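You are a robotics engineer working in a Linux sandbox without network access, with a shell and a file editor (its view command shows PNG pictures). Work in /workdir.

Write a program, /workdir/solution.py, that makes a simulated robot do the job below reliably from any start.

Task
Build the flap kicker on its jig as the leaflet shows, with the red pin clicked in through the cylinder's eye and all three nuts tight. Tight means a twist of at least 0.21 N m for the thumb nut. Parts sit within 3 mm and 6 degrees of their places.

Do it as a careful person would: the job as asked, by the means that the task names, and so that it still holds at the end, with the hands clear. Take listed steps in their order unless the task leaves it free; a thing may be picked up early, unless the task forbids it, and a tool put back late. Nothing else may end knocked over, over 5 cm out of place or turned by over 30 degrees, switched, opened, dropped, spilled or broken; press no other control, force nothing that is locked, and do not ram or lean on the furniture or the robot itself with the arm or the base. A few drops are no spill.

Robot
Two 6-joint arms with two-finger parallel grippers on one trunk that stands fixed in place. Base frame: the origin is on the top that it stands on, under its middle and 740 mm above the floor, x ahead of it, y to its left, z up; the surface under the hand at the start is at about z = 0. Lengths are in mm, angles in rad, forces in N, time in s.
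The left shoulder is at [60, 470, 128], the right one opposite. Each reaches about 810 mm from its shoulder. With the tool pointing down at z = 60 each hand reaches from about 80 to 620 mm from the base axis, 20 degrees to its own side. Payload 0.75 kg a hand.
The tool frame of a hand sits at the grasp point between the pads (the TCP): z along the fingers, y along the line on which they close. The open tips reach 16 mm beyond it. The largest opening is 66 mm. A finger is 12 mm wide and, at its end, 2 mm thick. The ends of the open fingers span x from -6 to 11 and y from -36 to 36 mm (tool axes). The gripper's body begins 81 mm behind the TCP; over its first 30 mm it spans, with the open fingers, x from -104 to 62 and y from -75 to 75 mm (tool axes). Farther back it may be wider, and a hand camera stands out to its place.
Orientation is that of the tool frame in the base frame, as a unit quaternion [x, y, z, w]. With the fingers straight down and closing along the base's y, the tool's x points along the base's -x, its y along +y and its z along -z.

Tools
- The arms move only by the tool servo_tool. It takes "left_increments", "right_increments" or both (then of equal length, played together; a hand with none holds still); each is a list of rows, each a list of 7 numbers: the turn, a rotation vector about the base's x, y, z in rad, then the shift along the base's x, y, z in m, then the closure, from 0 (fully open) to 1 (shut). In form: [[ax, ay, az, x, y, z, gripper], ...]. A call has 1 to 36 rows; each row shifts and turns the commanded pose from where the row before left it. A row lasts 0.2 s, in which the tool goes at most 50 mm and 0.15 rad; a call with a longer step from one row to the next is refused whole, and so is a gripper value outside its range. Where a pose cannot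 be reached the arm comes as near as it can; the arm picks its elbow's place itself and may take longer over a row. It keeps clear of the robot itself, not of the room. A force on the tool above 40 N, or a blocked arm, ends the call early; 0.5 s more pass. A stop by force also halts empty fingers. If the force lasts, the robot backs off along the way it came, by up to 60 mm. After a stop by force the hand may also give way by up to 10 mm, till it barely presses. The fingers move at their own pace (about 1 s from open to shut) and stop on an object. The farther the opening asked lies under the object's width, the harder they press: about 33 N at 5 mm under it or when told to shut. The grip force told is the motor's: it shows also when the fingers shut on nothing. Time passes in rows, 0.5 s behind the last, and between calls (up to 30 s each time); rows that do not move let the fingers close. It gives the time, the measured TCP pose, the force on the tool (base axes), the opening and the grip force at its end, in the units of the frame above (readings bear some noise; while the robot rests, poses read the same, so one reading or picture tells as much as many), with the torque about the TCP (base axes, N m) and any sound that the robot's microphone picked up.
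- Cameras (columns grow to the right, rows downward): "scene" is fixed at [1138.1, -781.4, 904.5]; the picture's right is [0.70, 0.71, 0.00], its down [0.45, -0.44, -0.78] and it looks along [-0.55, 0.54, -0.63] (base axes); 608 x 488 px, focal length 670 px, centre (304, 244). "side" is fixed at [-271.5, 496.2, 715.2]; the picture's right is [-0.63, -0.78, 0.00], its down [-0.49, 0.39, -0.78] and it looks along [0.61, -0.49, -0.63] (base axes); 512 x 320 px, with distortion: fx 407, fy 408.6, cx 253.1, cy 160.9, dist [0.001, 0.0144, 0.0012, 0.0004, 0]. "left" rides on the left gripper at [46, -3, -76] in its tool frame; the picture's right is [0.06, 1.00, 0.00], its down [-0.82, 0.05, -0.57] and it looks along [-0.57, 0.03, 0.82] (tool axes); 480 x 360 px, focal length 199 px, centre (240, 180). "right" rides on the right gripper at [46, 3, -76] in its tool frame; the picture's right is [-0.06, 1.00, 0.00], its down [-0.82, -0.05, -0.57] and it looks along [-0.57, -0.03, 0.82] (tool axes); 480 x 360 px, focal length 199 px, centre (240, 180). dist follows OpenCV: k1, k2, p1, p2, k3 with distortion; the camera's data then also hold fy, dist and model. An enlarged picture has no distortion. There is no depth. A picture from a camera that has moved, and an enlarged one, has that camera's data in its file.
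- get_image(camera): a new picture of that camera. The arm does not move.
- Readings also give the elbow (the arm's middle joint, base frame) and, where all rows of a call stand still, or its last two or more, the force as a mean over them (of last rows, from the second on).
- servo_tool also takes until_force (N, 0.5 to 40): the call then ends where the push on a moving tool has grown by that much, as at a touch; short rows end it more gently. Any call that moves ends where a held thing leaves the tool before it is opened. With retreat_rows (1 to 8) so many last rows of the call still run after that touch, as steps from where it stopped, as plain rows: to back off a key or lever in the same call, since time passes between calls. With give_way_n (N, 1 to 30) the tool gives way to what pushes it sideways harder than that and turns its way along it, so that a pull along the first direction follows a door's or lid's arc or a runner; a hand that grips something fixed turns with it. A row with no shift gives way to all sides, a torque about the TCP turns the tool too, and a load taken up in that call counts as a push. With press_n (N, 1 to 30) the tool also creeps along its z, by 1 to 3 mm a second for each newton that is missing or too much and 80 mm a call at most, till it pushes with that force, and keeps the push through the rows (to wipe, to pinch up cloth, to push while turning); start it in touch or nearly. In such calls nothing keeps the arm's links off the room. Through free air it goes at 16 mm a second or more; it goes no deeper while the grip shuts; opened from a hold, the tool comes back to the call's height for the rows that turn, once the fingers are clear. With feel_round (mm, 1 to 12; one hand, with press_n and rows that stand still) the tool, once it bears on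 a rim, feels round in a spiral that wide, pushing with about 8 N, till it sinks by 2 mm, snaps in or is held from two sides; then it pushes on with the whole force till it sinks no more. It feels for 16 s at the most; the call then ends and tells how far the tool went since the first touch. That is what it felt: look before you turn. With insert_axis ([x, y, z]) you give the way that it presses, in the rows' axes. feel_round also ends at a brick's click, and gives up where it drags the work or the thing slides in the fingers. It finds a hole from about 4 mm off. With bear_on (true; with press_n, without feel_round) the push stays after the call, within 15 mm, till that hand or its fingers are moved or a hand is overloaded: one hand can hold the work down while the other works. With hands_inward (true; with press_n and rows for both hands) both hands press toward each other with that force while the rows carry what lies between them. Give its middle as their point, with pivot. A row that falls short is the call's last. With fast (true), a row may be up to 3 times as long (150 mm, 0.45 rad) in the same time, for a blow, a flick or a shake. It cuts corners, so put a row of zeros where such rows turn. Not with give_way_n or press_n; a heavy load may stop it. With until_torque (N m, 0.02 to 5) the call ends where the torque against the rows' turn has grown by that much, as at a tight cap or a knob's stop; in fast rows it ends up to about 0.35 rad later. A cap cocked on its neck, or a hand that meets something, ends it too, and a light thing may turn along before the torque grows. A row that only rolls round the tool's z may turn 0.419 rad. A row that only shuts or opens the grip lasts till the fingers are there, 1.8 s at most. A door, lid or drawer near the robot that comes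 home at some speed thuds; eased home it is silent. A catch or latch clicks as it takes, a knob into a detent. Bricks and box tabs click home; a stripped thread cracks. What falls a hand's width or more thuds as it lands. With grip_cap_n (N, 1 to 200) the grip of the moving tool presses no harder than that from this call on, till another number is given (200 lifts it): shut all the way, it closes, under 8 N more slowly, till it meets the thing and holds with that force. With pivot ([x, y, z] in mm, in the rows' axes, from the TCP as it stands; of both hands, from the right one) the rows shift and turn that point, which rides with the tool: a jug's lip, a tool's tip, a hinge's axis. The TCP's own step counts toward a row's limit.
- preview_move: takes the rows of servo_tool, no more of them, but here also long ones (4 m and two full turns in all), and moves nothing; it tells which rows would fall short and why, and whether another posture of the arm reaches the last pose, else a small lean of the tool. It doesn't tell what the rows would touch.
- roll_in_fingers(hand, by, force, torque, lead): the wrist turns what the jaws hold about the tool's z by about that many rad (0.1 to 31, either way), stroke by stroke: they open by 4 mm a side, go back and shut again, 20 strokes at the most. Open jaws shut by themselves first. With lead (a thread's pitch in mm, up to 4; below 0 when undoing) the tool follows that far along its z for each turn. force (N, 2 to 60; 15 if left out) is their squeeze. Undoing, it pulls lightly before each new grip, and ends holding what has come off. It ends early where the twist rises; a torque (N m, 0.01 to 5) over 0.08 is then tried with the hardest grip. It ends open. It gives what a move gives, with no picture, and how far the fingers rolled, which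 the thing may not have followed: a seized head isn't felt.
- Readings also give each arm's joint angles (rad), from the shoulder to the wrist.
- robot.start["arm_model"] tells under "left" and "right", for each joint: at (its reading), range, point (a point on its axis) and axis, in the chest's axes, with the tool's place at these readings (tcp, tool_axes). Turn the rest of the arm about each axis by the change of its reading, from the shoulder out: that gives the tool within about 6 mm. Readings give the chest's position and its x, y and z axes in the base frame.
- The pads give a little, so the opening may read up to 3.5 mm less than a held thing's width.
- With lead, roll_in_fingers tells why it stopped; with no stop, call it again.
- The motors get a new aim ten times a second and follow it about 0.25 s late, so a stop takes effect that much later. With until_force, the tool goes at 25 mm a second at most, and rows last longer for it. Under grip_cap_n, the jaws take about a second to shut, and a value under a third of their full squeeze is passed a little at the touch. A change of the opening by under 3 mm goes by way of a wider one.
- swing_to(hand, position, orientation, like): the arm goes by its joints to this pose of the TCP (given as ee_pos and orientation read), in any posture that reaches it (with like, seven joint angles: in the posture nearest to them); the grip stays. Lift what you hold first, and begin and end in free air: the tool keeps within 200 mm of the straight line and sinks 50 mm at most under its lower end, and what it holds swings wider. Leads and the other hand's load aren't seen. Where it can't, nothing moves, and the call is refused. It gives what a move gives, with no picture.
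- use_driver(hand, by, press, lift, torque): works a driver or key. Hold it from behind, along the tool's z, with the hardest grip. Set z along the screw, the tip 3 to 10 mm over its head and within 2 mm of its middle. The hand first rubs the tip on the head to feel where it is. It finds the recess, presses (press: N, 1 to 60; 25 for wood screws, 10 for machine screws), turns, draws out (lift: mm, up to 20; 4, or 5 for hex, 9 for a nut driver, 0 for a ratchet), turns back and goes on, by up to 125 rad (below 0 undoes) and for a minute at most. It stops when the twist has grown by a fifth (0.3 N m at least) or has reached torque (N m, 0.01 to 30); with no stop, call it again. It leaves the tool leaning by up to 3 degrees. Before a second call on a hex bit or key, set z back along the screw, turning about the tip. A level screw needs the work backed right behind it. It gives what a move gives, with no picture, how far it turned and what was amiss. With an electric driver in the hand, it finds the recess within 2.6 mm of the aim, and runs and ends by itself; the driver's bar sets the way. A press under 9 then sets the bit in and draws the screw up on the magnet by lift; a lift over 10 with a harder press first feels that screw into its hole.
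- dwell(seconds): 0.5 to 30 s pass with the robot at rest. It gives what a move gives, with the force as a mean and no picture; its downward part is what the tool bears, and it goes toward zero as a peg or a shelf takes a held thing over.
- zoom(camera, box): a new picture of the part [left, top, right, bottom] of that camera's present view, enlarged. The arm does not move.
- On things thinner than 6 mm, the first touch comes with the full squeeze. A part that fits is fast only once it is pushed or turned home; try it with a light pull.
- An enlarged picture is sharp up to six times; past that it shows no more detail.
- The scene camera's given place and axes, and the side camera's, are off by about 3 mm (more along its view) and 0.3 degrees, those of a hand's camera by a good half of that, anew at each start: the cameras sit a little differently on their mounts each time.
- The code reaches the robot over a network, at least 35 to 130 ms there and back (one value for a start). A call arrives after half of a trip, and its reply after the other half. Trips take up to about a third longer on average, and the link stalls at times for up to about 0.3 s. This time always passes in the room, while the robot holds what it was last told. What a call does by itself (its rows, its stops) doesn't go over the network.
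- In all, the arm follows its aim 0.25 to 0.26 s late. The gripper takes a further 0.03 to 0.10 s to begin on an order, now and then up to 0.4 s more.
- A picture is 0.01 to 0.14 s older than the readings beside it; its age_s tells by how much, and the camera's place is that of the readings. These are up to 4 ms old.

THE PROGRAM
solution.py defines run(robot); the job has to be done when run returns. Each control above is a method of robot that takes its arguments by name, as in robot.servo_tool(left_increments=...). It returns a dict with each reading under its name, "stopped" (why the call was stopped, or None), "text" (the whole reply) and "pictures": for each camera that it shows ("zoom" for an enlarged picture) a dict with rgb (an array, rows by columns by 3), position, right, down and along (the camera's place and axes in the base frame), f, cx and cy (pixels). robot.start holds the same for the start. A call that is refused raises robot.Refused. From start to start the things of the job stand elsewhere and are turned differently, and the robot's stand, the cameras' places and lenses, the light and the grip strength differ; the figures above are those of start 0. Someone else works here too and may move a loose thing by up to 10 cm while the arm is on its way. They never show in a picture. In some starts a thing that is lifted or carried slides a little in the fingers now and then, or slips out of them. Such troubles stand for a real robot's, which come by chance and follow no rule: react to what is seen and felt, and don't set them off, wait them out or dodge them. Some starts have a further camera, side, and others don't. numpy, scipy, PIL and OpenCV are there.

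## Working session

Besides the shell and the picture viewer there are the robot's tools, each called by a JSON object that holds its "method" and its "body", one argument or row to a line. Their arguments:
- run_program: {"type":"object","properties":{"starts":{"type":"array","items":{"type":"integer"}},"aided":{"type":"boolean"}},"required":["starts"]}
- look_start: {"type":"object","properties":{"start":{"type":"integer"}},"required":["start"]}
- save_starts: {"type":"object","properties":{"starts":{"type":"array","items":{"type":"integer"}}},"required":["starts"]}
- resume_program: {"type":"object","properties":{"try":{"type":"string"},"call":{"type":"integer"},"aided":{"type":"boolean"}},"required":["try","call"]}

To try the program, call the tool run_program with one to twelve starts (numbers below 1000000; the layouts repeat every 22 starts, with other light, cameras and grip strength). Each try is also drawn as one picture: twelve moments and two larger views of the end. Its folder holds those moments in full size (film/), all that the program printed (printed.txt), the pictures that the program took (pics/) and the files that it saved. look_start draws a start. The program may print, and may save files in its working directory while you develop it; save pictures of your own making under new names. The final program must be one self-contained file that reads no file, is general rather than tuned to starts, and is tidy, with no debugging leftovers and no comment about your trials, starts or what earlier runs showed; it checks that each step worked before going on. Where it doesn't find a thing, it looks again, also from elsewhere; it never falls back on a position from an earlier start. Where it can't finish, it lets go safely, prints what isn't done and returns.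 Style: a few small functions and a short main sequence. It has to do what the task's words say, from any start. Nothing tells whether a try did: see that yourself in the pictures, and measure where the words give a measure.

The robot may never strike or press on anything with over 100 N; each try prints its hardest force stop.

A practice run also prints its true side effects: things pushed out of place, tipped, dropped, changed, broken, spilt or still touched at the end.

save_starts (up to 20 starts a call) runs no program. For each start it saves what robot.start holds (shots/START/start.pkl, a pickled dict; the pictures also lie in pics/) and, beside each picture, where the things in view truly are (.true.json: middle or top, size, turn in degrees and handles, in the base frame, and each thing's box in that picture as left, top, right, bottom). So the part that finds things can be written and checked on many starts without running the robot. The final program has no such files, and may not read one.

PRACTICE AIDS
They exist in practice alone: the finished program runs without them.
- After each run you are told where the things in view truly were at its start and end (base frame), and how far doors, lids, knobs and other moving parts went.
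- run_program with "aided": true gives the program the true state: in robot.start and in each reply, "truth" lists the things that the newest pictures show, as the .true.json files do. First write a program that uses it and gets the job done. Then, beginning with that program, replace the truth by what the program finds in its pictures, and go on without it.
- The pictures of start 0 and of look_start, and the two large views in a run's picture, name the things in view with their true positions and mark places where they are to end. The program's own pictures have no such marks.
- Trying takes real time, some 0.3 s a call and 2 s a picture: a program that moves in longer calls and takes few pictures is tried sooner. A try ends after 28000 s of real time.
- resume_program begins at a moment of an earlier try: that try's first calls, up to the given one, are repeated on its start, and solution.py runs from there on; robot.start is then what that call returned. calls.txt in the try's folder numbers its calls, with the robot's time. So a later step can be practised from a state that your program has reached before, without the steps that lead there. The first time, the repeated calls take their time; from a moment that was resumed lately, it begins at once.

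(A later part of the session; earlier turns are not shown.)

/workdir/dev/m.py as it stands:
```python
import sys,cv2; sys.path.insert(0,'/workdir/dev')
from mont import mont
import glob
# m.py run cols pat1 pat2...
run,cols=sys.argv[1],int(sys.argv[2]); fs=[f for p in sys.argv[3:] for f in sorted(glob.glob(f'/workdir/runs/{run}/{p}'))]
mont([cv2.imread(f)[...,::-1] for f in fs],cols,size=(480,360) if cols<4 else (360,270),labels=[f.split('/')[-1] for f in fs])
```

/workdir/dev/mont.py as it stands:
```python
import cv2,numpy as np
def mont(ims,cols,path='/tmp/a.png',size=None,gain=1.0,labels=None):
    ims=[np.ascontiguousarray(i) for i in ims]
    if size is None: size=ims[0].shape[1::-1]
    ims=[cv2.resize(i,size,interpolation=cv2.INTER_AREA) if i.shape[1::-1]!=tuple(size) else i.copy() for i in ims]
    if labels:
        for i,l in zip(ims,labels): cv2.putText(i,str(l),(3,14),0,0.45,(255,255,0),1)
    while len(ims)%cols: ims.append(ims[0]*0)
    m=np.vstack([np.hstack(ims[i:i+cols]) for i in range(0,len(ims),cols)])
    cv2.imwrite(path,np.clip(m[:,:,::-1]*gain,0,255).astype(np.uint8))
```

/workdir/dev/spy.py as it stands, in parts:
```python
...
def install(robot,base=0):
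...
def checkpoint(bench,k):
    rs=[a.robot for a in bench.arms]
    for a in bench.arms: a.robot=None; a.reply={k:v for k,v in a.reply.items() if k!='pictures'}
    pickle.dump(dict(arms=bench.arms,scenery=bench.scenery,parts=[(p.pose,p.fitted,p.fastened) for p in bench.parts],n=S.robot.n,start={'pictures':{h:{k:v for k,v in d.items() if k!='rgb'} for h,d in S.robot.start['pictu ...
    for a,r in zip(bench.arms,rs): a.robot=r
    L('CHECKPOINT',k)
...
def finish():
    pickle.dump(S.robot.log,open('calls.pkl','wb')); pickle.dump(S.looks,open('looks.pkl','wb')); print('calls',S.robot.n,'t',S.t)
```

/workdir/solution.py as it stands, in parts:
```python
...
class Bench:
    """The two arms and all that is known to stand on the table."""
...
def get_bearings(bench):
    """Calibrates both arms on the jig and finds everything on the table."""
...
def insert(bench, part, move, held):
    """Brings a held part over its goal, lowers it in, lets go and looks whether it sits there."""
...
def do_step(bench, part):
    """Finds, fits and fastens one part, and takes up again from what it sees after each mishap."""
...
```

View /workdir/runs/034_start42/film.png

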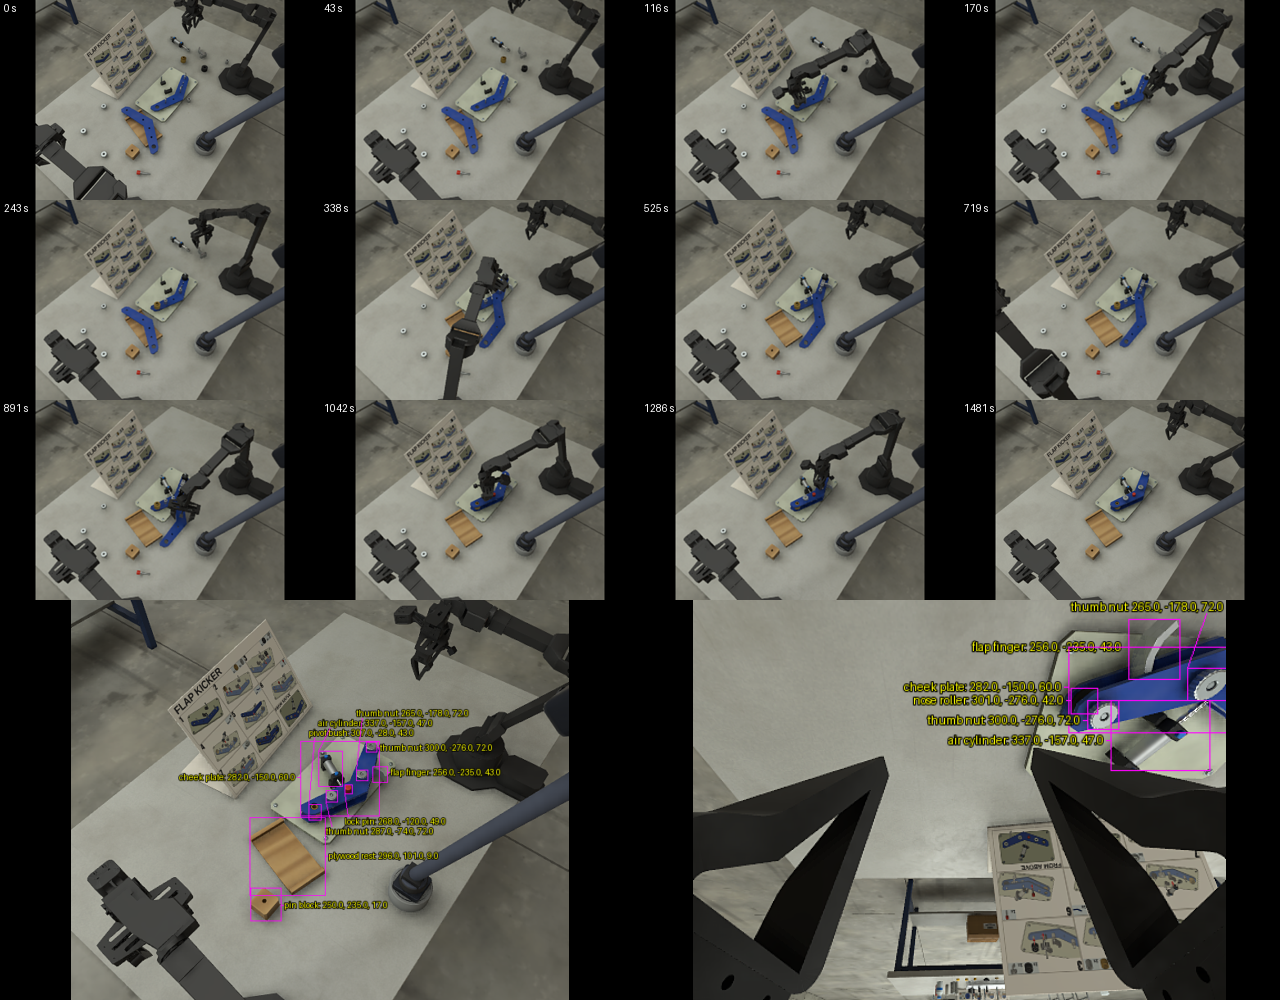

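```bash
cd /workdir; cat dev/harness.py dev/lg.sh; cat > dev/upto.py <<'E'
import sys; sys.path.insert(0,'/workdir/dev')
from spy import *
def run(robot):
    robot=install(robot)
    try:
        bench=Bench(robot); main.get_bearings(bench)
        for part in bench.parts[:7]: main.do_step(bench,part)
        checkpoint(bench,7)
    except Exception: print(traceback.format_exc()[-400:])
    finish()
E
cp dev/upto.py solution.py; cat src/40_vision.py; sed -n 1,44p src/20_shapes.py
```

```text
import sys,time,pickle,copy,traceback
sys.path.insert(0,'/workdir/dev')
import numpy as np
np.set_printoptions(precision=2,suppress=True,linewidth=200)
class Rec:
    """logs every call (without pixels)"""
    def __init__(s,robot): s._r=robot; s.start=robot.start; s.Refused=robot.Refused; s.log=[]; s.n=0
    def __getstate__(s): return {'start':s.start}
    def __getattr__(s,name):
        if name.startswith('_'): raise AttributeError(name)
        f=getattr(s._r,name)
        def call(**kw):
            t=time.time(); r=f(**kw); s.n+=1
            s.log.append((name,kw,{k:v for k,v in r.items() if k!='pictures'},time.time()-t)); return r
        return call
    def save(s):
        pickle.dump(s.log,open('calls.pkl','wb'))
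        for n in {l[0] for l in s.log}: print('calls',n,sum(l[0]==n for l in s.log),round(sum(l[3] for l in s.log if l[0]==n)),'s')
#!/bin/bash
# lg.sh run from to
awk -v a=$2 -v b=$3 '{n=substr($1,2)+0; if(n>=a&&n<=b)print}' /workdir/runs/$1/log.txt | cut -c1-${4:-150} | sed 's/glide miss//; s/  */ /g; s/\[ /[/g' | grep -v "settle \["
# ---------------------------------------------------------------- vision

VIEW_SIZE = np.array([480, 360])


def camera_place(shot):
    T = shift(*shot["position"])
    T[:3, :3] = Rotation.from_matrix(np.transpose([shot["right"], shot["down"], shot["along"]])).as_matrix()
    return T


def sample(image, pixels):
    pixels = np.clip(pixels - 0.5, -9, 9999).astype(np.float32)
    return cv2.remap(image, pixels[..., 0], pixels[..., 1], cv2.INTER_LINEAR, borderMode=cv2.BORDER_REPLICATE)


class Picture:
    """A picture from a hand camera, with the camera's place and what may block its view."""

    def __init__(self, arm, shot):
        self.arm, self.q, self.gripper = arm, arm.q, gripper_shape(arm.opening)
        self.f, self.centre = shot["f"], np.array([shot["cx"], shot["cy"]])
        self.size = np.array(shot["rgb"].shape[1::-1])
        self.rgb = cv2.GaussianBlur(shot["rgb"].astype(np.float32), (0, 0), 0.7)
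        self.tone = 16 * np.sqrt(self.rgb)

    @property
    def tool(self):
        return self.arm.tool(self.q)

    @property
    def place(self):
        return self.tool @ self.arm.mount

    def project(self, points):
        """The pixels and depths of points."""
        seen = carry(inv(self.place), points)
        return self.centre + self.f * seen[..., :2] / np.maximum(seen[..., 2:], 1), seen[..., 2]

    def shows(self, points, blockers):
        pixels, depth = self.project(points)
        shown = np.all((pixels > 3) & (pixels < self.size - 3), -1) & (depth > 20)
        for shape, T in blockers:
            back = inv(T)
            shown[shown] = ~shape.hides(carry(back, points[shown]), carry(back, self.place[:3, 3]), 0.5)
        return shown


def snap(arm, points=None, margin=0.0):
    """A picture from the hand's camera, enlarged to these points and a margin around them."""
    if points is None:
        return Picture(arm, arm.robot.get_image(camera=arm.name)["pictures"][arm.name])
    lens = arm.robot.start["pictures"][arm.name]
    seen = carry(inv(arm.tool() @ arm.mount), points)
    scale = lens["f"] / np.maximum(seen[:, 2:], 20)
    pixels = seen[:, :2] * scale + (lens["cx"], lens["cy"])
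    low, high = (np.clip(p, 0, VIEW_SIZE) for p in ((pixels - margin * scale).min(0), (pixels + margin * scale).max(0)))
    size = np.ceil(np.clip(((high - low) / VIEW_SIZE).max(), 1 / 6, 0.99) * 120) * VIEW_SIZE / 120
    corner = np.clip((low + high - size) / 2, 0, VIEW_SIZE - size).round()
    box = [int(v) for v in (*corner, *corner + size)]
    return Picture(arm, arm.robot.zoom(camera=arm.name, box=box)["pictures"]["zoom"])


def find_edges(picture, pixels, normals, reach):
    """How far along each normal the clearest edge within reach lies, and how strong it is."""
    steps = np.arange(-np.ceil(reach) - 1, np.ceil(reach) + 1.1, 0.5)
    lines = pixels[:, None] + steps[:, None] * normals[:, None]
    along = (normals[:, ::-1] * [1, -1])[:, None]
    profile = sum(sample(picture.tone, lines + k * along) for k in (-1.2, 0, 1.2)) / 3
    slope = norm(profile[:, 2:] - profile[:, :-2], axis=-1) / np.sqrt(3)
    a, b, c, steps = slope[:, :-2], slope[:, 1:-1], slope[:, 2:], steps[2:-2]
    peaks = b * ((b >= a) & (b > c))
    best = np.argmax(np.sqrt(peaks) * np.exp(-0.5 * (steps / reach) ** 2), 1)
    a, b, c, peaks = (v[np.arange(len(pixels)), best] for v in (a, b, c, peaks))
    return steps[best] + 0.25 * np.clip((a - c) / np.minimum(a - 2 * b + c, -1e-6), -2, 2), peaks


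def fit(shape, T, picture, spread, reaches, blockers=(), about=None):
    """Moves a shape until its edges lie on those in the picture.

    spread tells how far the pose may be off (three turns and three shifts, in the frame about);
    reaches are the distances at which edges are sought, round by round.
    Gives the pose, the share of the edges that were found, and the information gained.
    """
    about = T if about is None else about
    start, total, prior = T, np.zeros(6), np.diag(1 / np.square(spread))
    edges = shape.seen_from(carry(inv(T), picture.place[:3, 3]))
    edges = edges[picture.shows(carry(T, edges[:, :3]), blockers)]
    if len(edges) < 12:
        return T, 0.0, 0 * prior
    for reach in reaches:
        points = carry(T, edges[:, :3])
        pixels, depth = picture.project(points)
        tangents = picture.project(points + 0.1 * edges[:, 3:] @ T[:3, :3].T)[0] - pixels
        normals = tangents[:, ::-1] * [1, -1] / (norm(tangents, axis=1, keepdims=True) + 1e-9)
        reach = max(1.8, reach * picture.f / np.median(depth))
        gaps, strength = find_edges(picture, pixels, normals, reach)
        pull = np.c_[normals * picture.f, -np.sum(normals * (pixels - picture.centre), 1)] / depth[:, None]
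        pull = pull @ picture.place[:3, :3].T @ about[:3, :3]
        J = np.c_[np.cross(carry(inv(about), points), pull), pull]
        trust, step = np.clip(strength / 2 - 0.35, 0, 1), np.zeros(6)
        for _ in range(6):
            miss = (gaps - J @ step) / (reach / 2.5)
            weight = trust / (1 + miss ** 2) ** 2 / reach ** 2
            information = J.T @ (weight[:, None] * J)
            step = np.linalg.solve(information + prior, J.T @ (weight * gaps) - prior @ total)
        total += step
        T = about @ to_pose(total) @ inv(about) @ start
    crowd = np.sum(cdist(pixels, pixels) < 3 * picture.f / np.median(depth), 1)
    return T, np.average(trust * (abs(miss) < 1.8), weights=1 / crowd), information


COLOURS = {
    "blue": lambda r, g, b: b > 1.7 * r + 0.1,
    "red": lambda r, g, b: r > 1.9 * g + 0.1,
    "gold": lambda r, g, b: (r > 1.5 * b + 0.05) & (r < 1.9 * g),
    "dark": lambda r, g, b: r + g + b < 1.7,
    "grey": lambda r, g, b: (r + g + b > 1.7) & (r < 1.3 * b) & (b < 1.3 * r),
}


def free_view(picture):
    """Weights for the pixels that fade out toward the picture's border and the gripper's fingers."""
    free = np.pad(np.ones(picture.size[::-1] - 2, np.uint8), 1)
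    for solid in picture.gripper.solids:
        pixels = picture.project(carry(picture.tool, solid))[0]
        cv2.fillConvexPoly(free, cv2.convexHull(np.clip(pixels, -3e4, 3e4).astype(np.int32)), 0)
    return np.clip((cv2.distanceTransform(free, cv2.DIST_L2, 3) - 4) / 25, 0, 1)


class TopView:
    """Pictures merged into views from straight above, one for each height that is asked for."""
    DIRECTIONS = 12

    def __init__(self, pictures, low, high, cell=1.5):
        self.cell, self.layers = cell, {}
        self.pictures = [(picture, free_view(picture)) for picture in pictures]
        self.xy = np.stack(np.meshgrid(*(np.arange(a, b, cell) for a, b in zip(low, high)), indexing="ij"), -1)

    def layer(self, z):
        """For this height: in percent, where edges of each direction run and where each colour shows."""
        if z not in self.layers:
            sums = np.zeros(self.xy.shape[:2] + (6,), np.float32)
            for picture, free in self.pictures:
                self.merge(picture, free, z, sums)
            cos, sin, *colour, seen = np.moveaxis(sums / (sums[..., 5:] + 1e-4), -1, 0)
            layer = {name: test(*colour) & (seen > 0.5) for name, test in COLOURS.items()}
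            for k, angle in enumerate(np.arange(self.DIRECTIONS) * 2 * np.pi / self.DIRECTIONS):
                layer[k] = cos * np.cos(angle) + sin * np.sin(angle)
            self.layers[z] = {name: (100 * field).astype(np.int8) for name, field in layer.items()}
        return self.layers[z]

    def merge(self, picture, free, z, sums):
        coarse = self.xy[::8, ::8]
        cells = 8 * np.argwhere(sample(free, picture.project(np.insert(coarse, 2, z, -1))[0]) > 0)
        if not len(cells):
            return
        window = tuple(slice(max(0, a - 8), b + 8) for a, b in zip(cells.min(0), cells.max(0)))
        points = np.insert(self.xy[window], 2, z, -1)
        pixels, depth = picture.project(points)
        rays = picture.place[:3, 3] - points
        weight = sample(free, pixels) * (depth > 20) * (rays[..., Z] / norm(rays, axis=-1)) ** 6
        tone = sample(picture.tone, pixels)
        dx, dy = cv2.Sobel(tone, -1, 0, 1) / 8, cv2.Sobel(tone, -1, 1, 0) / 8
        xx, yy, xy = ((a * b) @ np.full(3, 1 / 3, np.float32) for a, b in ((dx, dx), (dy, dy), (dx, dy)))
        edges = np.dstack([yy - xx, -2 * xy]) / (xx + yy + 6)[..., None]
        colour = (tone / np.percentile(picture.tone[::4, ::4], 65, axis=(0, 1))) ** 2
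        sums[window] += np.dstack([edges, colour, np.ones(weight.shape)]) * weight[..., None]

    def agreement(self, names, points):
        """For each place of the view, the mean of these layers at these points around it."""
        total = np.zeros(self.xy.shape[:2], np.int16)
        h, w = total.shape
        for name, (i, j), z in zip(names, (points[:, :2] / self.cell).round().astype(int), points[:, Z]):
            total[max(0, -i):h - max(0, i), max(0, -j):w - max(0, j)] += \
                self.layer(3 * round(z / 3))[name][max(0, i):h - max(0, -i), max(0, j):w - max(0, -j)]
        return total / np.float32(100 * max(1, len(points)))

    def matches(self, shape, rest, yaws, allowed):
        """For each of the yaws: the best score and the pose of a shape that rests so."""
        edges, up = shape.seen_from(carry(inv(rest), (0, 0, 1e4))), rest[Z, :3]
        edges = edges[~shape.hides(edges[:, :3] + 6.5 * up, 1e4 * up, 0.7) & (abs(edges[:, 3:] @ up) < 0.8)]
        edges = edges[np.argsort(-edges[:, :3] @ up, kind="stable")]
        edges = edges[np.unique((carry(rest, edges[:, :3])[:, :2] / self.cell).round(), True, axis=0)[1]]
        edges = edges[::len(edges) // 200 + 1]
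        shown = ~shape.hides(shape.spots + 1.5 * up, 1e4 * up, 0.5)
        colours, spots = np.array(shape.colours)[shown], shape.spots[shown]
        for T in turn(Z, np.array(yaws) * DEGREE) @ rest:
            x, y, _ = (edges[:, 3:] @ T[:3, :3].T).T
            directions = (np.arctan2(y, x) / np.pi * self.DIRECTIONS).round().astype(int) % self.DIRECTIONS
            score = self.agreement(directions, carry(T, edges[:, :3])) + 0.5 * self.agreement(colours, carry(T, spots))
            cell = np.unravel_index(np.where(allowed, score, -1).argmax(), score.shape)
            yield score[cell], shift(*self.xy[cell]) @ T

    def search(self, *what):
        return max(self.matches(*what), key=lambda match: match[0])


# ---------------------------------------------------------------- the things of the job

LEFT_LEG = [(28, 0), (82, 138), (76, 150), (50, 150), (36, 138), (-28, 0)]
RIGHT_LEG = [(-28, 0), (26, -138), (40, -150), (66, -150), (72, -138), (28, 0)]
BIG_HOLE, PIN_HOLE, POST = shift(52, 122), shift(12.7, 30.1), shift(147.7, -40.5)
STUDS = [shift(32.3, 76.1), shift(10, -28), shift(45.3, -126)]
DOWELS = [shift(23, -63.9), shift(31.5, -87.9)]
RAM_AXIS = PIN_HOLE @ turn(Z, np.arctan2(*(POST - PIN_HOLE)[[Y, X], 3]))
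LOWER_TOP, UPPER_TOP, STUD_TOP = 30, 64, 79.2


def add_plate(shape, z):
    for height in (z, z + 8):
        shape.outline(LEFT_LEG + RIGHT_LEG[1:-1], height)
    for leg in (LEFT_LEG, RIGHT_LEG):
        shape.prism(leg, z, z + 8)
    along = np.linspace(-135, 135, 28)
    for across in (-14, 14):
        shape.paint("blue", np.c_[across + abs(along) * np.where(along > 0, 0.43, 0.355), along], z + 8)
    shape.pitch = 2
    shape.rim(10.5, z + 8, BIG_HOLE)
    shape.rim(4.5, z + 8, PIN_HOLE)


def jig_shape():
    shape = Shape(4)
    base = rectangle(-25, 175, -170, 170, 12)
    shape.outline(base, 12)
    shape.prism(base, 0, 12)
    add_plate(shape, LOWER_TOP - 8)
    pegs = [(stud, 4, STUD_TOP) for stud in STUDS] + [(dowel, 3, 45.7) for dowel in DOWELS] + [(POST, 4, 52)]
    for frame, radius, top in pegs:
        shape.barrel(radius, 12, top - 1, frame)
        shape.rim(radius - 1, top, frame)
    shape.barrel(6, LOWER_TOP, 55, STUDS[2])
    for x, y in rectangle(-10.5, 160.5, -155, 155):
        shape.prism(circle(4.8, 8), 12, 17, shift(x, y))
    shape.prism(rectangle(59, 73, -15, 15), 12, 29, RAM_AXIS)
    shape.prism(rectangle(116, 132, -13, 13), 12, 29, RAM_AXIS)
    for side in (1, -1):
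        shape.prism(rectangle(59, 73, 15 * side, 21 * side), 12, 38, RAM_AXIS)
    return shape
```

{"method": "run_program", "body": {
  "starts": [20,42,64,86,62,84],
  "aided": true
}}

```text
start 20: the program ran to its end; ended at 1613 s after 2022 calls; force stops 6, the hardest at 54 N; side effects: none; picture: runs/035_start20/film.png
truly, at the start (base frame, mm): spacer sleeve middle [176.0, -559.0, 13.0], turned 33.0 degrees; spacer sleeve middle [204.0, -175.0, 13.0], turned -12.0 degrees; pivot bush middle [397.0, -406.0, 20.0], turned 105.0 degrees; flap finger middle [349.0, -531.0, 13.0], turned 69.0 degrees; nose roller middle [258.0, -427.0, 12.0], turned -37.0 degrees; air cylinder middle [499.0, -518.0, 18.0], turned -11.0 degrees; cheek plate middle [296.0, 99.0, 22.0], turned -16.0 degrees; lock pin middle [148.0, 279.0, 7.0], turned 116.0 degrees; thumb nut middle [544.0, 133.0, 9.0], turned -87.0 degrees; thumb nut middle [350.0, 323.0, 9.0], turned -125.0 degrees; thumb nut middle [518.0, 299.0, 9.0], turned 56.0 degrees; pin block middle [250.0, 235.0, 17.0], turned -90.0 degrees; leaflet middle [642.0, -144.0, 133.0], turned -82.0 degrees; plywood rest middle [297.0, 101.0, 9.0], turned -106.0 degrees
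truly, at the end (base frame, mm): spacer sleeve middle [265.0, -178.0, 43.0], turned -132.0 degrees; pivot bush middle [307.0, -28.0, 43.0], turned 151.0 degrees; flap finger middle [256.0, -235.0, 43.0], turned -71.0 degrees; nose roller middle [300.0, -276.0, 42.0], turned -7.0 degrees; air cylinder middle [336.0, -157.0, 47.0], turned -28.0 degrees; cheek plate middle [282.0, -150.0, 60.0], turned -90.0 degrees; lock pin middle [148.0, 279.0, 7.0], turned 116.0 degrees; thumb nut middle [544.0, 133.0, 9.0], turned -87.0 degrees; thumb nut middle [350.0, 323.0, 9.0], turned -125.0 degrees; thumb nut middle [518.0, 299.0, 9.0], turned 56.0 degrees; pin block middle [250.0, 235.0, 17.0], turned -90.0 degrees; leaflet middle [642.0, -144.0, 133.0], turned -82.0 degrees; plywood rest middle [297.0, 101.0, 9.0], turned -106.0 degrees
the right arm was stopped: stopped in row 5 (right hand): the force on the tool passed its limit at 47 N (the readings are from after the stop); the commanded pose is now the measured one; looking again
the fingers did not close on the sleeve; looking again
the fingers did not close on the sleeve; looking again
no hand can bring the sleeve to its place; looking again
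no hand can bring the sleeve to its place; looking again
the sleeve is not to be found; looking again
the right arm was stopped: stopped in row 5 (right hand): the force on the tool passed its limit at 53 N (the readings are from after the stop); the commanded pose is now the measured one; looking again
the right arm was stopped: stopped in row 5 (right hand): the force on the tool passed its limit at 51 N (the readings are from after the stop); the commanded pose is now the measured one; looking again
the sleeve is not where it was; looking again
the right arm was stopped: stopped in row 5 (right hand): the force on the tool passed its limit at 40 N (the readings are from after the stop); the commanded pose is now the measured one; looking again
the left arm was stopped: stopped in row 4 (left hand): the held thing left the tool; the commanded pose is now the measured one; looking again
calls 2022 t 1613.3

start 42: the program ran to its end; ended at 2931 s after 1226 calls; force stops 0; side effects: none; picture: runs/035_start42/film.png
truly, at the start (base frame, mm): spacer sleeve middle [176.0, -559.0, 13.0], turned 33.0 degrees; spacer sleeve middle [204.0, -175.0, 13.0], turned -12.0 degrees; pivot bush middle [397.0, -406.0, 20.0], turned 105.0 degrees; flap finger middle [349.0, -531.0, 13.0], turned 69.0 degrees; nose roller middle [258.0, -427.0, 12.0], turned -37.0 degrees; air cylinder middle [499.0, -518.0, 18.0], turned -11.0 degrees; cheek plate middle [296.0, 99.0, 22.0], turned -16.0 degrees; lock pin middle [148.0, 279.0, 7.0], turned 116.0 degrees; thumb nut middle [544.0, 133.0, 9.0], turned -87.0 degrees; thumb nut middle [350.0, 323.0, 9.0], turned -125.0 degrees; thumb nut middle [518.0, 299.0, 9.0], turned 56.0 degrees; pin block middle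 [250.0, 235.0, 17.0], turned -90.0 degrees; leaflet middle [642.0, -144.0, 133.0], turned -82.0 degrees; plywood rest middle [297.0, 101.0, 9.0], turned -106.0 degrees
truly, at the end (base frame, mm): spacer sleeve middle [287.0, -74.0, 43.0], turned 133.0 degrees; spacer sleeve middle [266.0, -178.0, 43.0], turned -132.0 degrees; pivot bush middle [307.0, -28.0, 43.0], turned 150.0 degrees; flap finger middle [256.0, -235.0, 43.0], turned -70.0 degrees; nose roller middle [301.0, -275.0, 42.0], turned -7.0 degrees; air cylinder middle [337.0, -157.0, 47.0], turned -28.0 degrees; cheek plate middle [285.0, -154.0, 83.0], turned -88.0 degrees; lock pin middle [148.0, 279.0, 7.0], turned 116.0 degrees; thumb nut middle [544.0, 133.0, 9.0], turned -87.0 degrees; thumb nut middle [350.0, 323.0, 9.0], turned -125.0 degrees; thumb nut middle [518.0, 299.0, 9.0], turned 56.0 degrees; pin block middle [250.0, 235.0, 17.0], turned -90.0 degrees
the left arm was stopped: stopped in row 19 (left hand): the held thing left the tool; the commanded pose is now the measured one; looking again
the top plate is not to be found; looking again
no hand can bring the top plate to its place; looking again
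no hand can bring the top plate to its place; looking again
the top plate is not to be found; looking again
the top plate is not to be found; looking again
the top plate is not to be found; looking again
the top plate is not to be found; looking again
the top plate is not to be found; looking again
the top plate is not to be found; looking again
the top plate is not to be found; looking again
the top plate is not to be found; looking again
the top plate is not to be found; looking again
the top plate is not to be found; looking again
the top plate is not to be found; looking again
the top plate is not to be found; looking again
the top plate is not to be found; looking again
the top plate is not to be found; looking again
the top plate is not to be found; looking again
no hand can bring the top plate to its place; looking again
the top plate is not to be found; looking again
ost recent call last):
  File "solution.py", line 7, in run
    for part in bench.parts[:7]: main.do_step(bench,part)
                                 ~~~~~~~~~~~~^^^^^^^^^^^^
  File "/workdir/dev/spy.py", line 18, in g
    r=f(*a,**k)
  File "/workdir/dev/main.py", line 1610, in do_step
    raise Trouble(f"the {part.kind.name} could not be fitted")
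main.Trouble: the top plate could not be fitted

calls 1226 t 2931.3

start 64: the program ran to its end; ended at 950 s after 1070 calls; force stops 0; side effects: none; picture: runs/035_start64/film.png
truly, at the start (base frame, mm): spacer sleeve middle [176.0, -559.0, 13.0], turned 33.0 degrees; spacer sleeve middle [204.0, -175.0, 13.0], turned -12.0 degrees; pivot bush middle [397.0, -406.0, 20.0], turned 105.0 degrees; flap finger middle [349.0, -531.0, 13.0], turned 69.0 degrees; nose roller middle [258.0, -427.0, 12.0], turned -37.0 degrees; air cylinder middle [499.0, -518.0, 18.0], turned -11.0 degrees; cheek plate middle [296.0, 99.0, 22.0], turned -16.0 degrees; lock pin middle [148.0, 279.0, 7.0], turned 116.0 degrees; thumb nut middle [544.0, 133.0, 9.0], turned -87.0 degrees; thumb nut middle [350.0, 323.0, 9.0], turned -125.0 degrees; thumb nut middle [518.0, 299.0, 9.0], turned 56.0 degrees; plywood rest middle [297.0, 101.0, 9.0], turned -106.0 degrees; pin block middle [250.0, 235.0, 17.0], turned -90.0 degrees; leaflet middle [642.0, -144.0, 133.0], turned -82.0 degrees
truly, at the end (base frame, mm): spacer sleeve middle [288.0, -74.0, 43.0], turned 147.0 degrees; spacer sleeve middle [265.0, -178.0, 43.0], turned -132.0 degrees; pivot bush middle [306.0, -28.0, 43.0], turned 150.0 degrees; flap finger middle [256.0, -235.0, 43.0], turned -71.0 degrees; nose roller middle [301.0, -275.0, 42.0], turned -6.0 degrees; air cylinder middle [337.0, -156.0, 47.0], turned -28.0 degrees; cheek plate middle [282.0, -150.0, 60.0], turned -90.0 degrees; lock pin middle [148.0, 279.0, 7.0], turned 116.0 degrees; thumb nut middle [544.0, 133.0, 9.0], turned -87.0 degrees; thumb nut middle [350.0, 323.0, 9.0], turned -125.0 degrees; thumb nut middle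 [518.0, 299.0, 9.0], turned 56.0 degrees; plywood rest middle [297.0, 101.0, 9.0], turned -106.0 degrees; pin block middle [250.0, 235.0, 17.0], turned -90.0 degrees; leaflet middle [642.0, -144.0, 133.0], turned -82.0 degrees
the fingers did not close on the sleeve; looking again
the sleeve is not to be found; looking again
the fingers did not close on the sleeve; looking again
the fingers did not close on the sleeve; looking again
the sleeve is not where it was; looking again
calls 1070 t 949.8

start 86: the program ran to its end; ended at 475 s after 461 calls; force stops 2, the hardest at 47 N; side effects: none; picture: runs/035_start86/film.png
truly, at the start (base frame, mm): spacer sleeve middle [176.0, -559.0, 13.0], turned 33.0 degrees; spacer sleeve middle [204.0, -175.0, 13.0], turned -12.0 degrees; pivot bush middle [397.0, -406.0, 20.0], turned 105.0 degrees; flap finger middle [349.0, -531.0, 13.0], turned 69.0 degrees; nose roller middle [258.0, -427.0, 12.0], turned -37.0 degrees; air cylinder middle [499.0, -518.0, 18.0], turned -11.0 degrees; cheek plate middle [296.0, 99.0, 22.0], turned -16.0 degrees; lock pin middle [148.0, 279.0, 7.0], turned 116.0 degrees; thumb nut middle [544.0, 133.0, 9.0], turned -87.0 degrees; thumb nut middle [350.0, 323.0, 9.0], turned -125.0 degrees; thumb nut middle [518.0, 299.0, 9.0], turned 56.0 degrees; pin block middle [250.0, 235.0, 17.0], turned -90.0 degrees; leaflet middle [642.0, -144.0, 133.0], turned -82.0 degrees
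truly, at the end (base frame, mm): spacer sleeve middle [287.0, -73.0, 43.0], turned 124.0 degrees; spacer sleeve middle [265.0, -178.0, 43.0], turned -132.0 degrees; pivot bush middle [307.0, -28.0, 43.0], turned 150.0 degrees; flap finger middle [255.0, -235.0, 43.0], turned -71.0 degrees; nose roller middle [301.0, -276.0, 42.0], turned -7.0 degrees; air cylinder middle [336.0, -156.0, 47.0], turned -28.0 degrees; cheek plate middle [282.0, -151.0, 60.0], turned -90.0 degrees; lock pin middle [148.0, 279.0, 7.0], turned 116.0 degrees; thumb nut middle [544.0, 133.0, 9.0], turned -87.0 degrees; thumb nut middle [350.0, 323.0, 9.0], turned -125.0 degrees; thumb nut middle [518.0, 299.0, 9.0], turned 56.0 degrees; plywood rest middle [297.0, 101.0, 9.0], turned -106.0 degrees; pin block middle [250.0, 235.0, 17.0], turned -90.0 degrees; leaflet middle [642.0, -144.0, 133.0], turned -82.0 degrees
the right arm was stopped: stopped in row 4 (right hand): the force on the tool passed its limit at 47 N (the readings are from after the stop); the commanded pose is now the measured one; looking again
calls 461 t 474.9

start 62: the program ran to its end; ended at 369 s after 228 calls; force stops 0; side effects: none; picture: runs/035_start62/film.png
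truly, at the start (base frame, mm): spacer sleeve middle [127.0, -133.0, 13.0], turned -154.0 degrees; spacer sleeve middle [481.0, -482.0, 13.0], turned 9.0 degrees; pivot bush middle [193.0, -304.0, 20.0], turned -26.0 degrees; flap finger middle [259.0, -491.0, 13.0], turned -37.0 degrees; nose roller middle [455.0, -391.0, 12.0], turned -36.0 degrees; air cylinder middle [361.0, -422.0, 18.0], turned -80.0 degrees; cheek plate middle [302.0, 106.0, 22.0], turned 2.0 degrees; lock pin middle [429.0, 310.0, 7.0], turned -160.0 degrees; thumb nut middle [366.0, 323.0, 9.0], turned -2.0 degrees; thumb nut middle [545.0, 268.0, 9.0], turned 176.0 degrees; thumb nut middle [364.0, 202.0, 9.0], turned -95.0 degrees; plywood rest middle [302.0, 109.0, 9.0], turned -88.0 degrees; pin block middle [250.0, 235.0, 17.0], turned -90.0 degrees; leaflet middle [629.0, -202.0, 133.0], turned -88.0 degrees
truly, at the end (base frame, mm): spacer sleeve middle [288.0, -74.0, 43.0], turned -168.0 degrees; spacer sleeve middle [265.0, -178.0, 43.0], turned 86.0 degrees; pivot bush middle [307.0, -28.0, 43.0], turned 35.0 degrees; flap finger middle [256.0, -235.0, 43.0], turned -71.0 degrees; nose roller middle [301.0, -276.0, 42.0], turned -51.0 degrees; air cylinder middle [336.0, -157.0, 47.0], turned -28.0 degrees; cheek plate middle [282.0, -151.0, 60.0], turned -90.0 degrees; lock pin middle [429.0, 310.0, 7.0], turned -160.0 degrees; thumb nut middle [366.0, 323.0, 9.0], turned -2.0 degrees; thumb nut middle [545.0, 268.0, 9.0], turned 176.0 degrees; thumb nut middle [364.0, 202.0, 9.0], turned -95.0 degrees; plywood rest middle [302.0, 109.0, 9.0], turned -88.0 degrees; pin block middle [250.0, 235.0, 17.0], turned -90.0 degrees; leaflet middle [629.0, -202.0, 133.0], turned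 -88.0 degrees
the cylinder is not where it was; looking again
calls 228 t 368.4

start 84: the program ran to its end; ended at 459 s after 304 calls; force stops 0; side effects: none; picture: runs/035_start84/film.png
truly, at the start (base frame, mm): spacer sleeve middle [127.0, -133.0, 13.0], turned -154.0 degrees; spacer sleeve middle [481.0, -482.0, 13.0], turned 9.0 degrees; pivot bush middle [193.0, -304.0, 20.0], turned -26.0 degrees; flap finger middle [259.0, -491.0, 13.0], turned -37.0 degrees; nose roller middle [455.0, -391.0, 12.0], turned -36.0 degrees; air cylinder middle [361.0, -422.0, 18.0], turned -80.0 degrees; cheek plate middle [302.0, 106.0, 22.0], turned 2.0 degrees; lock pin middle [429.0, 310.0, 7.0], turned -160.0 degrees; thumb nut middle [366.0, 323.0, 9.0], turned -2.0 degrees; thumb nut middle [545.0, 268.0, 9.0], turned 176.0 degrees; thumb nut middle [364.0, 202.0, 9.0], turned -95.0 degrees; plywood rest middle [302.0, 109.0, 9.0], turned -88.0 degrees; pin block middle [250.0, 235.0, 17.0], turned -90.0 degrees; leaflet middle [629.0, -202.0, 133.0], turned -88.0 degrees
truly, at the end (base frame, mm): spacer sleeve middle [265.0, -177.0, 43.0], turned -167.0 degrees; spacer sleeve middle [288.0, -74.0, 43.0], turned 85.0 degrees; pivot bush middle [308.0, -28.0, 43.0], turned 17.0 degrees; flap finger middle [256.0, -235.0, 43.0], turned -70.0 degrees; nose roller middle [300.0, -275.0, 42.0], turned -51.0 degrees; air cylinder middle [336.0, -157.0, 47.0], turned -28.0 degrees; cheek plate middle [282.0, -149.0, 60.0], turned -90.0 degrees; lock pin middle [429.0, 310.0, 7.0], turned -160.0 degrees; thumb nut middle [366.0, 323.0, 9.0], turned -2.0 degrees; thumb nut middle [545.0, 268.0, 9.0], turned 176.0 degrees; thumb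 nut middle [364.0, 202.0, 9.0], turned -95.0 degrees; plywood rest middle [302.0, 109.0, 9.0], turned -88.0 degrees; pin block middle [250.0, 235.0, 17.0], turned -90.0 degrees; leaflet middle [629.0, -202.0, 133.0], turned -88.0 degrees
the cylinder does not go in; looking again
calls 304 t 458.9
```

```bash
cd /workdir; cat dev/sum.sh; for s in 86 20; do echo == $s; grep -E "MOVE|TROUBLE|CHECK|SEATED" runs/035_start$s/log.txt | cut -c1-170 | head -48; done
```

```text
#!/bin/bash
# sum.sh run from to
/workdir/dev/lg.sh $1 ${2:-0} ${3:-9999} 200 | grep "DROP\|TRUE\|MOVE\|PRINT\|FIND None\|SEATED" | sed 's/array(//g; s/)//g; s/\. / /g; s/\.\]/]/g; s/\.,/,/g; s/ t[0-9]*\]/]/; s/; looking again//; s/PRINT //; s/MOVE //; s/ w [0-9.]*//' | grep -v "slipped out" | cut -c1-${4:-110}
== 86
[50 t80] CHECKPOINT 0
[50 t80] MOVE bush right w 34 tilt 0 0 [ 142. -256.    0.] [ 52. 122.  23.] True
[71 t122] SEATED True 0.0
[71 t122] CHECKPOINT 1
[257 t206] MOVE sleeve right w 26 tilt 0 0 [125. -45.  37.] [-88. 139.   9.] False
[264 t226] TROUBLE the right arm was stopped: stopped in row 4 (right hand): the force on the tool passed its limit at 47 N (the readings are from after the stop); the co
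[265 t227] TROUBLE the right arm was stopped: stopped in row 4 (right hand): the force on the tool passed its limit at 47 N (the readings are from after the stop); the co
[312 t254] MOVE sleeve right w 19 tilt 10 10 [ -78. -410.   -0.] [32. 76. 30.] True
[338 t288] SEATED True 0.0
[338 t288] CHECKPOINT 2
[338 t288] MOVE sleeve right w 19 tilt 5 5 [-52. -26.   0.] [ 10. -28.  30.] True
[364 t324] SEATED True 0.0
[364 t324] CHECKPOINT 3
[364 t324] MOVE roller right w 36 tilt 5 5 [   2. -277.    0.] [  45. -126.   30.] True
[392 t362] SEATED True 0.0
[392 t362] CHECKPOINT 4
[392 t362] MOVE flap finger right w 7.7 tilt 5 5 [  67. -372.    0.] [ 27. -76.  30.] True
[414 t397] SEATED True 0.0
[414 t397] CHECKPOINT 5
[414 t397] MOVE cylinder right w 26 tilt 0 0 [ 170. -354.    0.] [13. 30. 29.] True
[436 t430] SEATED True 0.0
[436 t430] CHECKPOINT 6
[436 t430] MOVE top plate left w 57 tilt 25 25 [ 32. 223.  18.] [ 0.  0. 56.] True
[461 t475] SEATED True 0.0
[461 t475] CHECKPOINT 7
== 20
[50 t85] CHECKPOINT 0
[50 t85] MOVE bush right w 34 tilt 0 0 [ 142. -254.    0.] [ 52. 122.  23.] True
[71 t130] SEATED True 0.0
[71 t130] CHECKPOINT 1
[257 t227] MOVE sleeve right w 26 tilt 0 0 [125. -45.  37.] [-88. 139.   9.] False
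[264 t248] TROUBLE the right arm was stopped: stopped in row 5 (right hand): the force on the tool passed its limit at 47 N (the readings are from after the stop); the co
[265 t250] TROUBLE the right arm was stopped: stopped in row 5 (right hand): the force on the tool passed its limit at 52 N (the readings are from after the stop); the co
[485 t378] MOVE sleeve left w 26 tilt 0 0 [ 49. 162.  24.] [-110.  148.    9.] False
[491 t400] TROUBLE the fingers did not close on the sleeve
[626 t492] MOVE sleeve right w 26 tilt 0 0 [139. -23.  37.] [-88. 139.   9.] False
[632 t514] TROUBLE the fingers did not close on the sleeve
[836 t631] TROUBLE no hand can bring the sleeve to its place
[948 t702] TROUBLE no hand can bring the sleeve to its place
[1126 t812] TROUBLE the sleeve is not to be found
[1352 t948] MOVE sleeve right w 26 tilt 0 0 [121. -44.  37.] [-88. 139.   9.] False
[1361 t973] TROUBLE the right arm was stopped: stopped in row 5 (right hand): the force on the tool passed its limit at 53 N (the readings are from after the stop); the c
[1392 t993] MOVE sleeve right w 26 tilt 30 0 [138. -22.  37.] [-84. 148.   9.] False
[1399 t1014] TROUBLE the right arm was stopped: stopped in row 5 (right hand): the force on the tool passed its limit at 51 N (the readings are from after the stop); the 
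[1400 t1016] TROUBLE the right arm was stopped: stopped in row 5 (right hand): the force on the tool passed its limit at 54 N (the readings are from after the stop); the 
[1571 t1116] MOVE sleeve right w 26 tilt 15 0 [135. -18.  37.] [-88. 139.   9.] False
[1575 t1134] TROUBLE the sleeve is not where it was
[1752 t1236] MOVE sleeve right w 26 tilt 28 0 [122. -41.  38.] [-88. 139.   9.] False
[1761 t1261] TROUBLE the right arm was stopped: stopped in row 5 (right hand): the force on the tool passed its limit at 40 N (the readings are from after the stop); the 
[1833 t1304] MOVE sleeve right w 19 tilt 10 10 [ -78. -409.   -0.] [32. 76. 30.] True
[1859 t1340] SEATED True 0.0
[1859 t1340] CHECKPOINT 2
[1859 t1340] MOVE sleeve right w 19 tilt 5 5 [-52. -25.   0.] [ 10. -28.  30.] True
[1885 t1378] SEATED True 0.0
[1885 t1378] CHECKPOINT 3
[1885 t1378] MOVE roller right w 36 tilt 5 5 [   2. -277.    0.] [  45. -126.   30.] True
[1911 t1414] SEATED True 0.0
[1911 t1414] CHECKPOINT 4
[1911 t1414] MOVE flap finger right w 7.7 tilt 5 5 [  67. -370.    0.] [ 27. -76.  30.] True
[1933 t1449] SEATED True 0.0
[1933 t1449] CHECKPOINT 5
[1933 t1449] MOVE cylinder right w 26 tilt 0 0 [ 170. -353.    0.] [13. 30. 29.] True
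[1970 t1510] SEATED True 0.0
[1970 t1510] CHECKPOINT 6
[1970 t1510] MOVE top plate left w 57 tilt 25 25 [ 34. 223.  18.] [ 0.  0. 56.] True
[2014 t1598] TROUBLE the left arm was stopped: stopped in row 4 (left hand): the held thing left the tool; the commanded pose is now the measured one
[2022 t1613] SEATED True 0.0
[2022 t1613] CHECKPOINT 7
```

```bash
cd /workdir; grep -E "FIND" runs/035_start86/log.txt | cut -c1-120 | head -40; ls runs/035_start86/v02[4-6]* ; python dev/m.py 035_start86 3 'v026*' 'v008*_find.jpg' ; dev/lg.sh 035_start20 1970 2022
```

```text
[85 t130] FIND None
[97 t135] FIND None
[109 t139] FIND (0.99, array([ 50., 164.,  20.]), array([-1.,  0., -0.]))
[122 t145] FIND (0.93, array([ 42., 163.,  24.]), array([-1., -0., -0.]))
[134 t151] FIND None
[146 t156] FIND (0.89, array([249., 441.,  12.]), array([-1.  , -0.  , -0.09]))
[158 t161] FIND (1.08, array([254., 438.,  12.]), array([-0.99, -0.  , -0.1 ]))
[170 t167] FIND None
[184 t175] FIND None
[196 t180] FIND None
[208 t185] FIND None
[220 t190] FIND (1.08, array([125., -46.,  37.]), array([-1., -0., -0.]))
[233 t195] FIND (1.1, array([125., -45.,  37.]), array([-1.,  0., -0.]))
[245 t200] FIND None
[257 t206] FIND None
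[280 t233] FIND None
[292 t238] FIND None
[304 t244] FIND None
[309 t250] FIND (1.3, array([ -79., -409.,   -0.]), array([-0., -0.,  1.]))
[312 t254] FIND (1.29, array([ -78., -410.,   -0.]), array([ 0., -0.,  1.]))
runs/035_start86/v0240_see_loose.jpg
runs/035_start86/v0240_see_loose2.jpg
runs/035_start86/v0241_see_loose.jpg
runs/035_start86/v0241_see_loose2.jpg
runs/035_start86/v0242_see_loose.jpg
runs/035_start86/v0242_see_loose2.jpg
runs/035_start86/v0243_see_loose.jpg
runs/035_start86/v0243_see_loose2.jpg
runs/035_start86/v0244_see_loose.jpg
runs/035_start86/v0244_see_loose2.jpg
runs/035_start86/v0245_see_loose.jpg
runs/035_start86/v0245_see_loose2.jpg
runs/035_start86/v0247_find.jpg
runs/035_start86/v0248_see_loose.jpg
runs/035_start86/v0248_see_loose2.jpg
runs/035_start86/v0249_see_loose.jpg
runs/035_start86/v0249_see_loose2.jpg
runs/035_start86/v0250_see_loose.jpg
runs/035_start86/v0250_see_loose2.jpg
runs/035_start86/v0251_see_loose.jpg
runs/035_start86/v0251_see_loose2.jpg
runs/035_start86/v0252_see_loose.jpg
runs/035_start86/v0252_see_loose2.jpg
runs/035_start86/v0253_see_loose.jpg
runs/035_start86/v0253_see_loose2.jpg
runs/035_start86/v0254_see_loose.jpg
runs/035_start86/v0254_see_loose2.jpg
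runs/035_start86/v0255_see_loose.jpg
runs/035_start86/v0255_see_loose2.jpg
runs/035_start86/v0256_see_loose.jpg
runs/035_start86/v0256_see_loose2.jpg
runs/035_start86/v0257_see_loose.jpg
runs/035_start86/v0257_see_loose2.jpg
runs/035_start86/v0259_see_loose.jpg
runs/035_start86/v0259_see_loose2.jpg
[1970 t1510] <genexpr> found 0.68 rot [-1.19 -1.17 -0.47] xyz [0.22 -1.42 2.44]
[1970 t1510] SEATED True 0.0
[1970 t1510] CHECKPOINT 6
[1970 t1510] MOVE top plate left w 57 tilt 25 25 [34. 223. 18.] [0. 0. 56.] True
[1971 t1514] reply {'stops so far': '6, the hardest at 54 N'}
[1972 t1515] reply {'stops so far': '6, the hardest at 54 N'}
[1973 t1522] reply {'stops so far': '6, the hardest at 54 N'}
[1974 t1522] see_loose found 1.00 rot [-0.02 -0.02 -0.08] xyz [-0.29 -0.99 -0.09]
[1975 t1524] reply {'stops so far': '6, the hardest at 54 N'}
[1975 t1524] approach [-1. -0. -1.7] z 51.1 F [-1. 2. 2.]
[1976 t1526] reply {'stops so far': '6, the hardest at 54 N'}
[1976 t1526] approach [0.6 0.3 0.3] z 39.6 F [-2. 4. 2.]
[1977 t1527] reply {'stops so far': '6, the hardest at 54 N'}
[1977 t1527] approach [-0.5 0.5 -0.3] z 30.8 F [-2. 5. 1.]
[1978 t1529] reply {'stops so far': '6, the hardest at 54 N'}
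[1978 t1529] grip 0 -> 58.5 26.9
[1979 t1530] reply {'stops so far': '6, the hardest at 54 N'}
[1980 t1538] reply {'stops so far': '6, the hardest at 54 N'}
[1981 t1544] reply {'stops so far': '6, the hardest at 54 N'}
[1982 t1544] see_held found 0.81 rot [0.43 -2.35 -0.98] xyz [0.62 0.15 1.49]
[1983 t1544] see_assembly found 0.62 rot [0.08 0.04 -0.05] xyz [0.03 0.1 -0.57]
[1984 t1545] reply {'stops so far': '6, the hardest at 54 N'}
[1984 t1545] approach [0.5 1.4 -4.2] z 101.1 F [5. -18. -3.]
[1985 t1546] reply {'stops so far': '6, the hardest at 54 N'}
[1985 t1546] approach [-0.4 -0.8 -0.5] z 99.7 F [4. -15. -1.]
[1986 t1547] reply {'stops so far': '6, the hardest at 54 N'}
[1986 t1547] approach [1.7 0.6 1.7] z 97.5 F [0. -3. -0.]
[1987 t1549] reply {'stops so far': '6, the hardest at 54 N'}
[1987 t1549] lower [1.2 -0.3 2.6] z 89.9 F [-1. 0. -0.]
[1988 t1550] reply {'stops so far': '6, the hardest at 54 N'}
[1988 t1550] lower [1.2 -0.9 5.5] z 86.7 F [1. 1. 3.]
[1989 t1551] reply {'stops so far': '6, the hardest at 54 N'}
[1989 t1551] lower [1.2 -0.9 4.5] z 86.7 F [-1. 2. 3.]
[1990 t1555] reply {'stops so far': '6, the hardest at 54 N'}
[1990 t1555] WIGGLE [0.7 -0.4 -2.4]
[1991 t1556] reply {'stops so far': '6, the hardest at 54 N'}
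[1991 t1556] lower [0.1 -0.8 0.5] z 76.9 F [2. -4. 0.]
[1992 t1558] reply {'stops so far': '6, the hardest at 54 N'}
[1992 t1558] lower [0.7 -1.4 4.6] z 74.9 F [0. 3. -0.]
[1993 t1558] reply {'stops so far': '6, the hardest at 54 N'}
[1993 t1558] lower [0.5 -0.9 3. ] z 73.4 F [3. -4. -4.]
[1994 t1563] reply {'stops so far': '6, the hardest at 54 N'}
[1994 t1563] WIGGLE [0.3 -0.4 2.9]
[1995 t1564] reply {'stops so far': '6, the hardest at 54 N'}
[1995 t1564] lower [0.4 -0.7 7.7] z 73.2 F [-1. 5. 2.]
[1996 t1565] reply {'stops so far': '6, the hardest at 54 N'}
[1996 t1565] lower [0.8 -1.3 4.8] z 73.6 F [-3. 11. 1.]
[1997 t1569] reply {'stops so far': '6, the hardest at 54 N'}
[1997 t1569] WIGGLE [0.1 -1.4 4.6]
[1998 t1572] reply {'stops so far': '6, the hardest at 54 N'}
[1998 t1572] insert [-0.7 -0.2 -7.3] z 105.1 F [2. -3. -8.]
[1999 t1572] see_held found 0.88 rot [-0.35 -2.09 0.31] xyz [-0.34 0.11 0.78]
[2000 t1572] see_assembly found 0.68 rot [0.04 -0.02 -0.12] xyz [0.07 -0.24 -0.06]
[2001 t1573] reply {'stops so far': '6, the hardest at 54 N'}
[2001 t1573] approach [-1.4 -0.5 -6.6] z 99.8 F [6. -16. -3.]
[2002 t1574] reply {'stops so far': '6, the hardest at 54 N'}
[2002 t1574] approach [-0.1 0.2 0.4] z 101.8 F [4. -14. -3.]
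[2003 t1575] reply {'stops so far': '6, the hardest at 54 N'}
[2003 t1575] approach [1.1 -0.6 1.5] z 98.3 F [1. -4. 0.]
[2004 t1576] reply {'stops so far': '6, the hardest at 54 N'}
[2004 t1576] lower [1.1 -0.8 3. ] z 91.3 F [0. -2. -0.]
[2005 t1578] reply {'stops so far': '6, the hardest at 54 N'}
[2005 t1578] lower [1. -0.8 5.1] z 87.4 F [1. -2. 0.]
[2006 t1579] reply {'stops so far': '6, the hardest at 54 N'}
[2006 t1579] lower [1. -0.8 4.1] z 87.0 F [0. -4. 2.]
[2007 t1583] reply {'stops so far': '6, the hardest at 54 N'}
[2007 t1583] WIGGLE [-0.1 0.2 -0.1]
[2008 t1584] reply {'stops so far': '6, the hardest at 54 N'}
[2008 t1584] lower [0.5 -0.5 5.3] z 82.2 F [-1. 2. -0.]
[2009 t1585] reply {'stops so far': '6, the hardest at 54 N'}
[2009 t1585] lower [0.6 -0.5 4.3] z 82.0 F [-2. 4. -1.]
[2010 t1590] reply {'stops so far': '6, the hardest at 54 N'}
[2010 t1590] WIGGLE [0.1 -0.6 1.8]
[2011 t1591] reply {'stops so far': '6, the hardest at 54 N'}
[2011 t1591] lower [-0.1 -1.4 5.7] z 77.4 F [1. -4. 3.]
[2012 t1592] reply {'stops so far': '6, the hardest at 54 N'}
[2012 t1592] lower [-0.1 -1.5 4.5] z 77.4 F [-3. 10. -2.]
[2013 t1596] reply {'stops so far': '6, the hardest at 54 N'}
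[2013 t1596] WIGGLE [-0.2 -2.1 4.8]
[2014 t1598] reply {'stopped': 'stopped in row 4 (left hand): the held thing left the tool; the commanded pose is now the measured one', 'stops so far
[2014 t1598] TROUBLE the left arm was stopped: stopped in row 4 (left hand): the held thing left the tool; the commanded pose is now the measured one
[2015 t1600] reply {'stops so far': '6, the hardest at 54 N'}
[2016 t1602] reply {'stops so far': '6, the hardest at 54 N'}
[2016 t1602] grip 65 -> 65.0 0.0
[2017 t1603] reply {'stops so far': '6, the hardest at 54 N'}
[2018 t1604] reply {'stops so far': '6, the hardest at 54 N'}
[2019 t1610] reply {'stops so far': '6, the hardest at 54 N'}
[2020 t1610] reply {'stops so far': '6, the hardest at 54 N'}
[2021 t1613] reply {'stops so far': '6, the hardest at 54 N'}
[2022 t1613] <genexpr> found 0.99 rot [-0.25 -0.45 -0.21] xyz [-0.15 -0.81 -0.95]
[2022 t1613] SEATED True 0.0
[2022 t1613] CHECKPOINT 7
```

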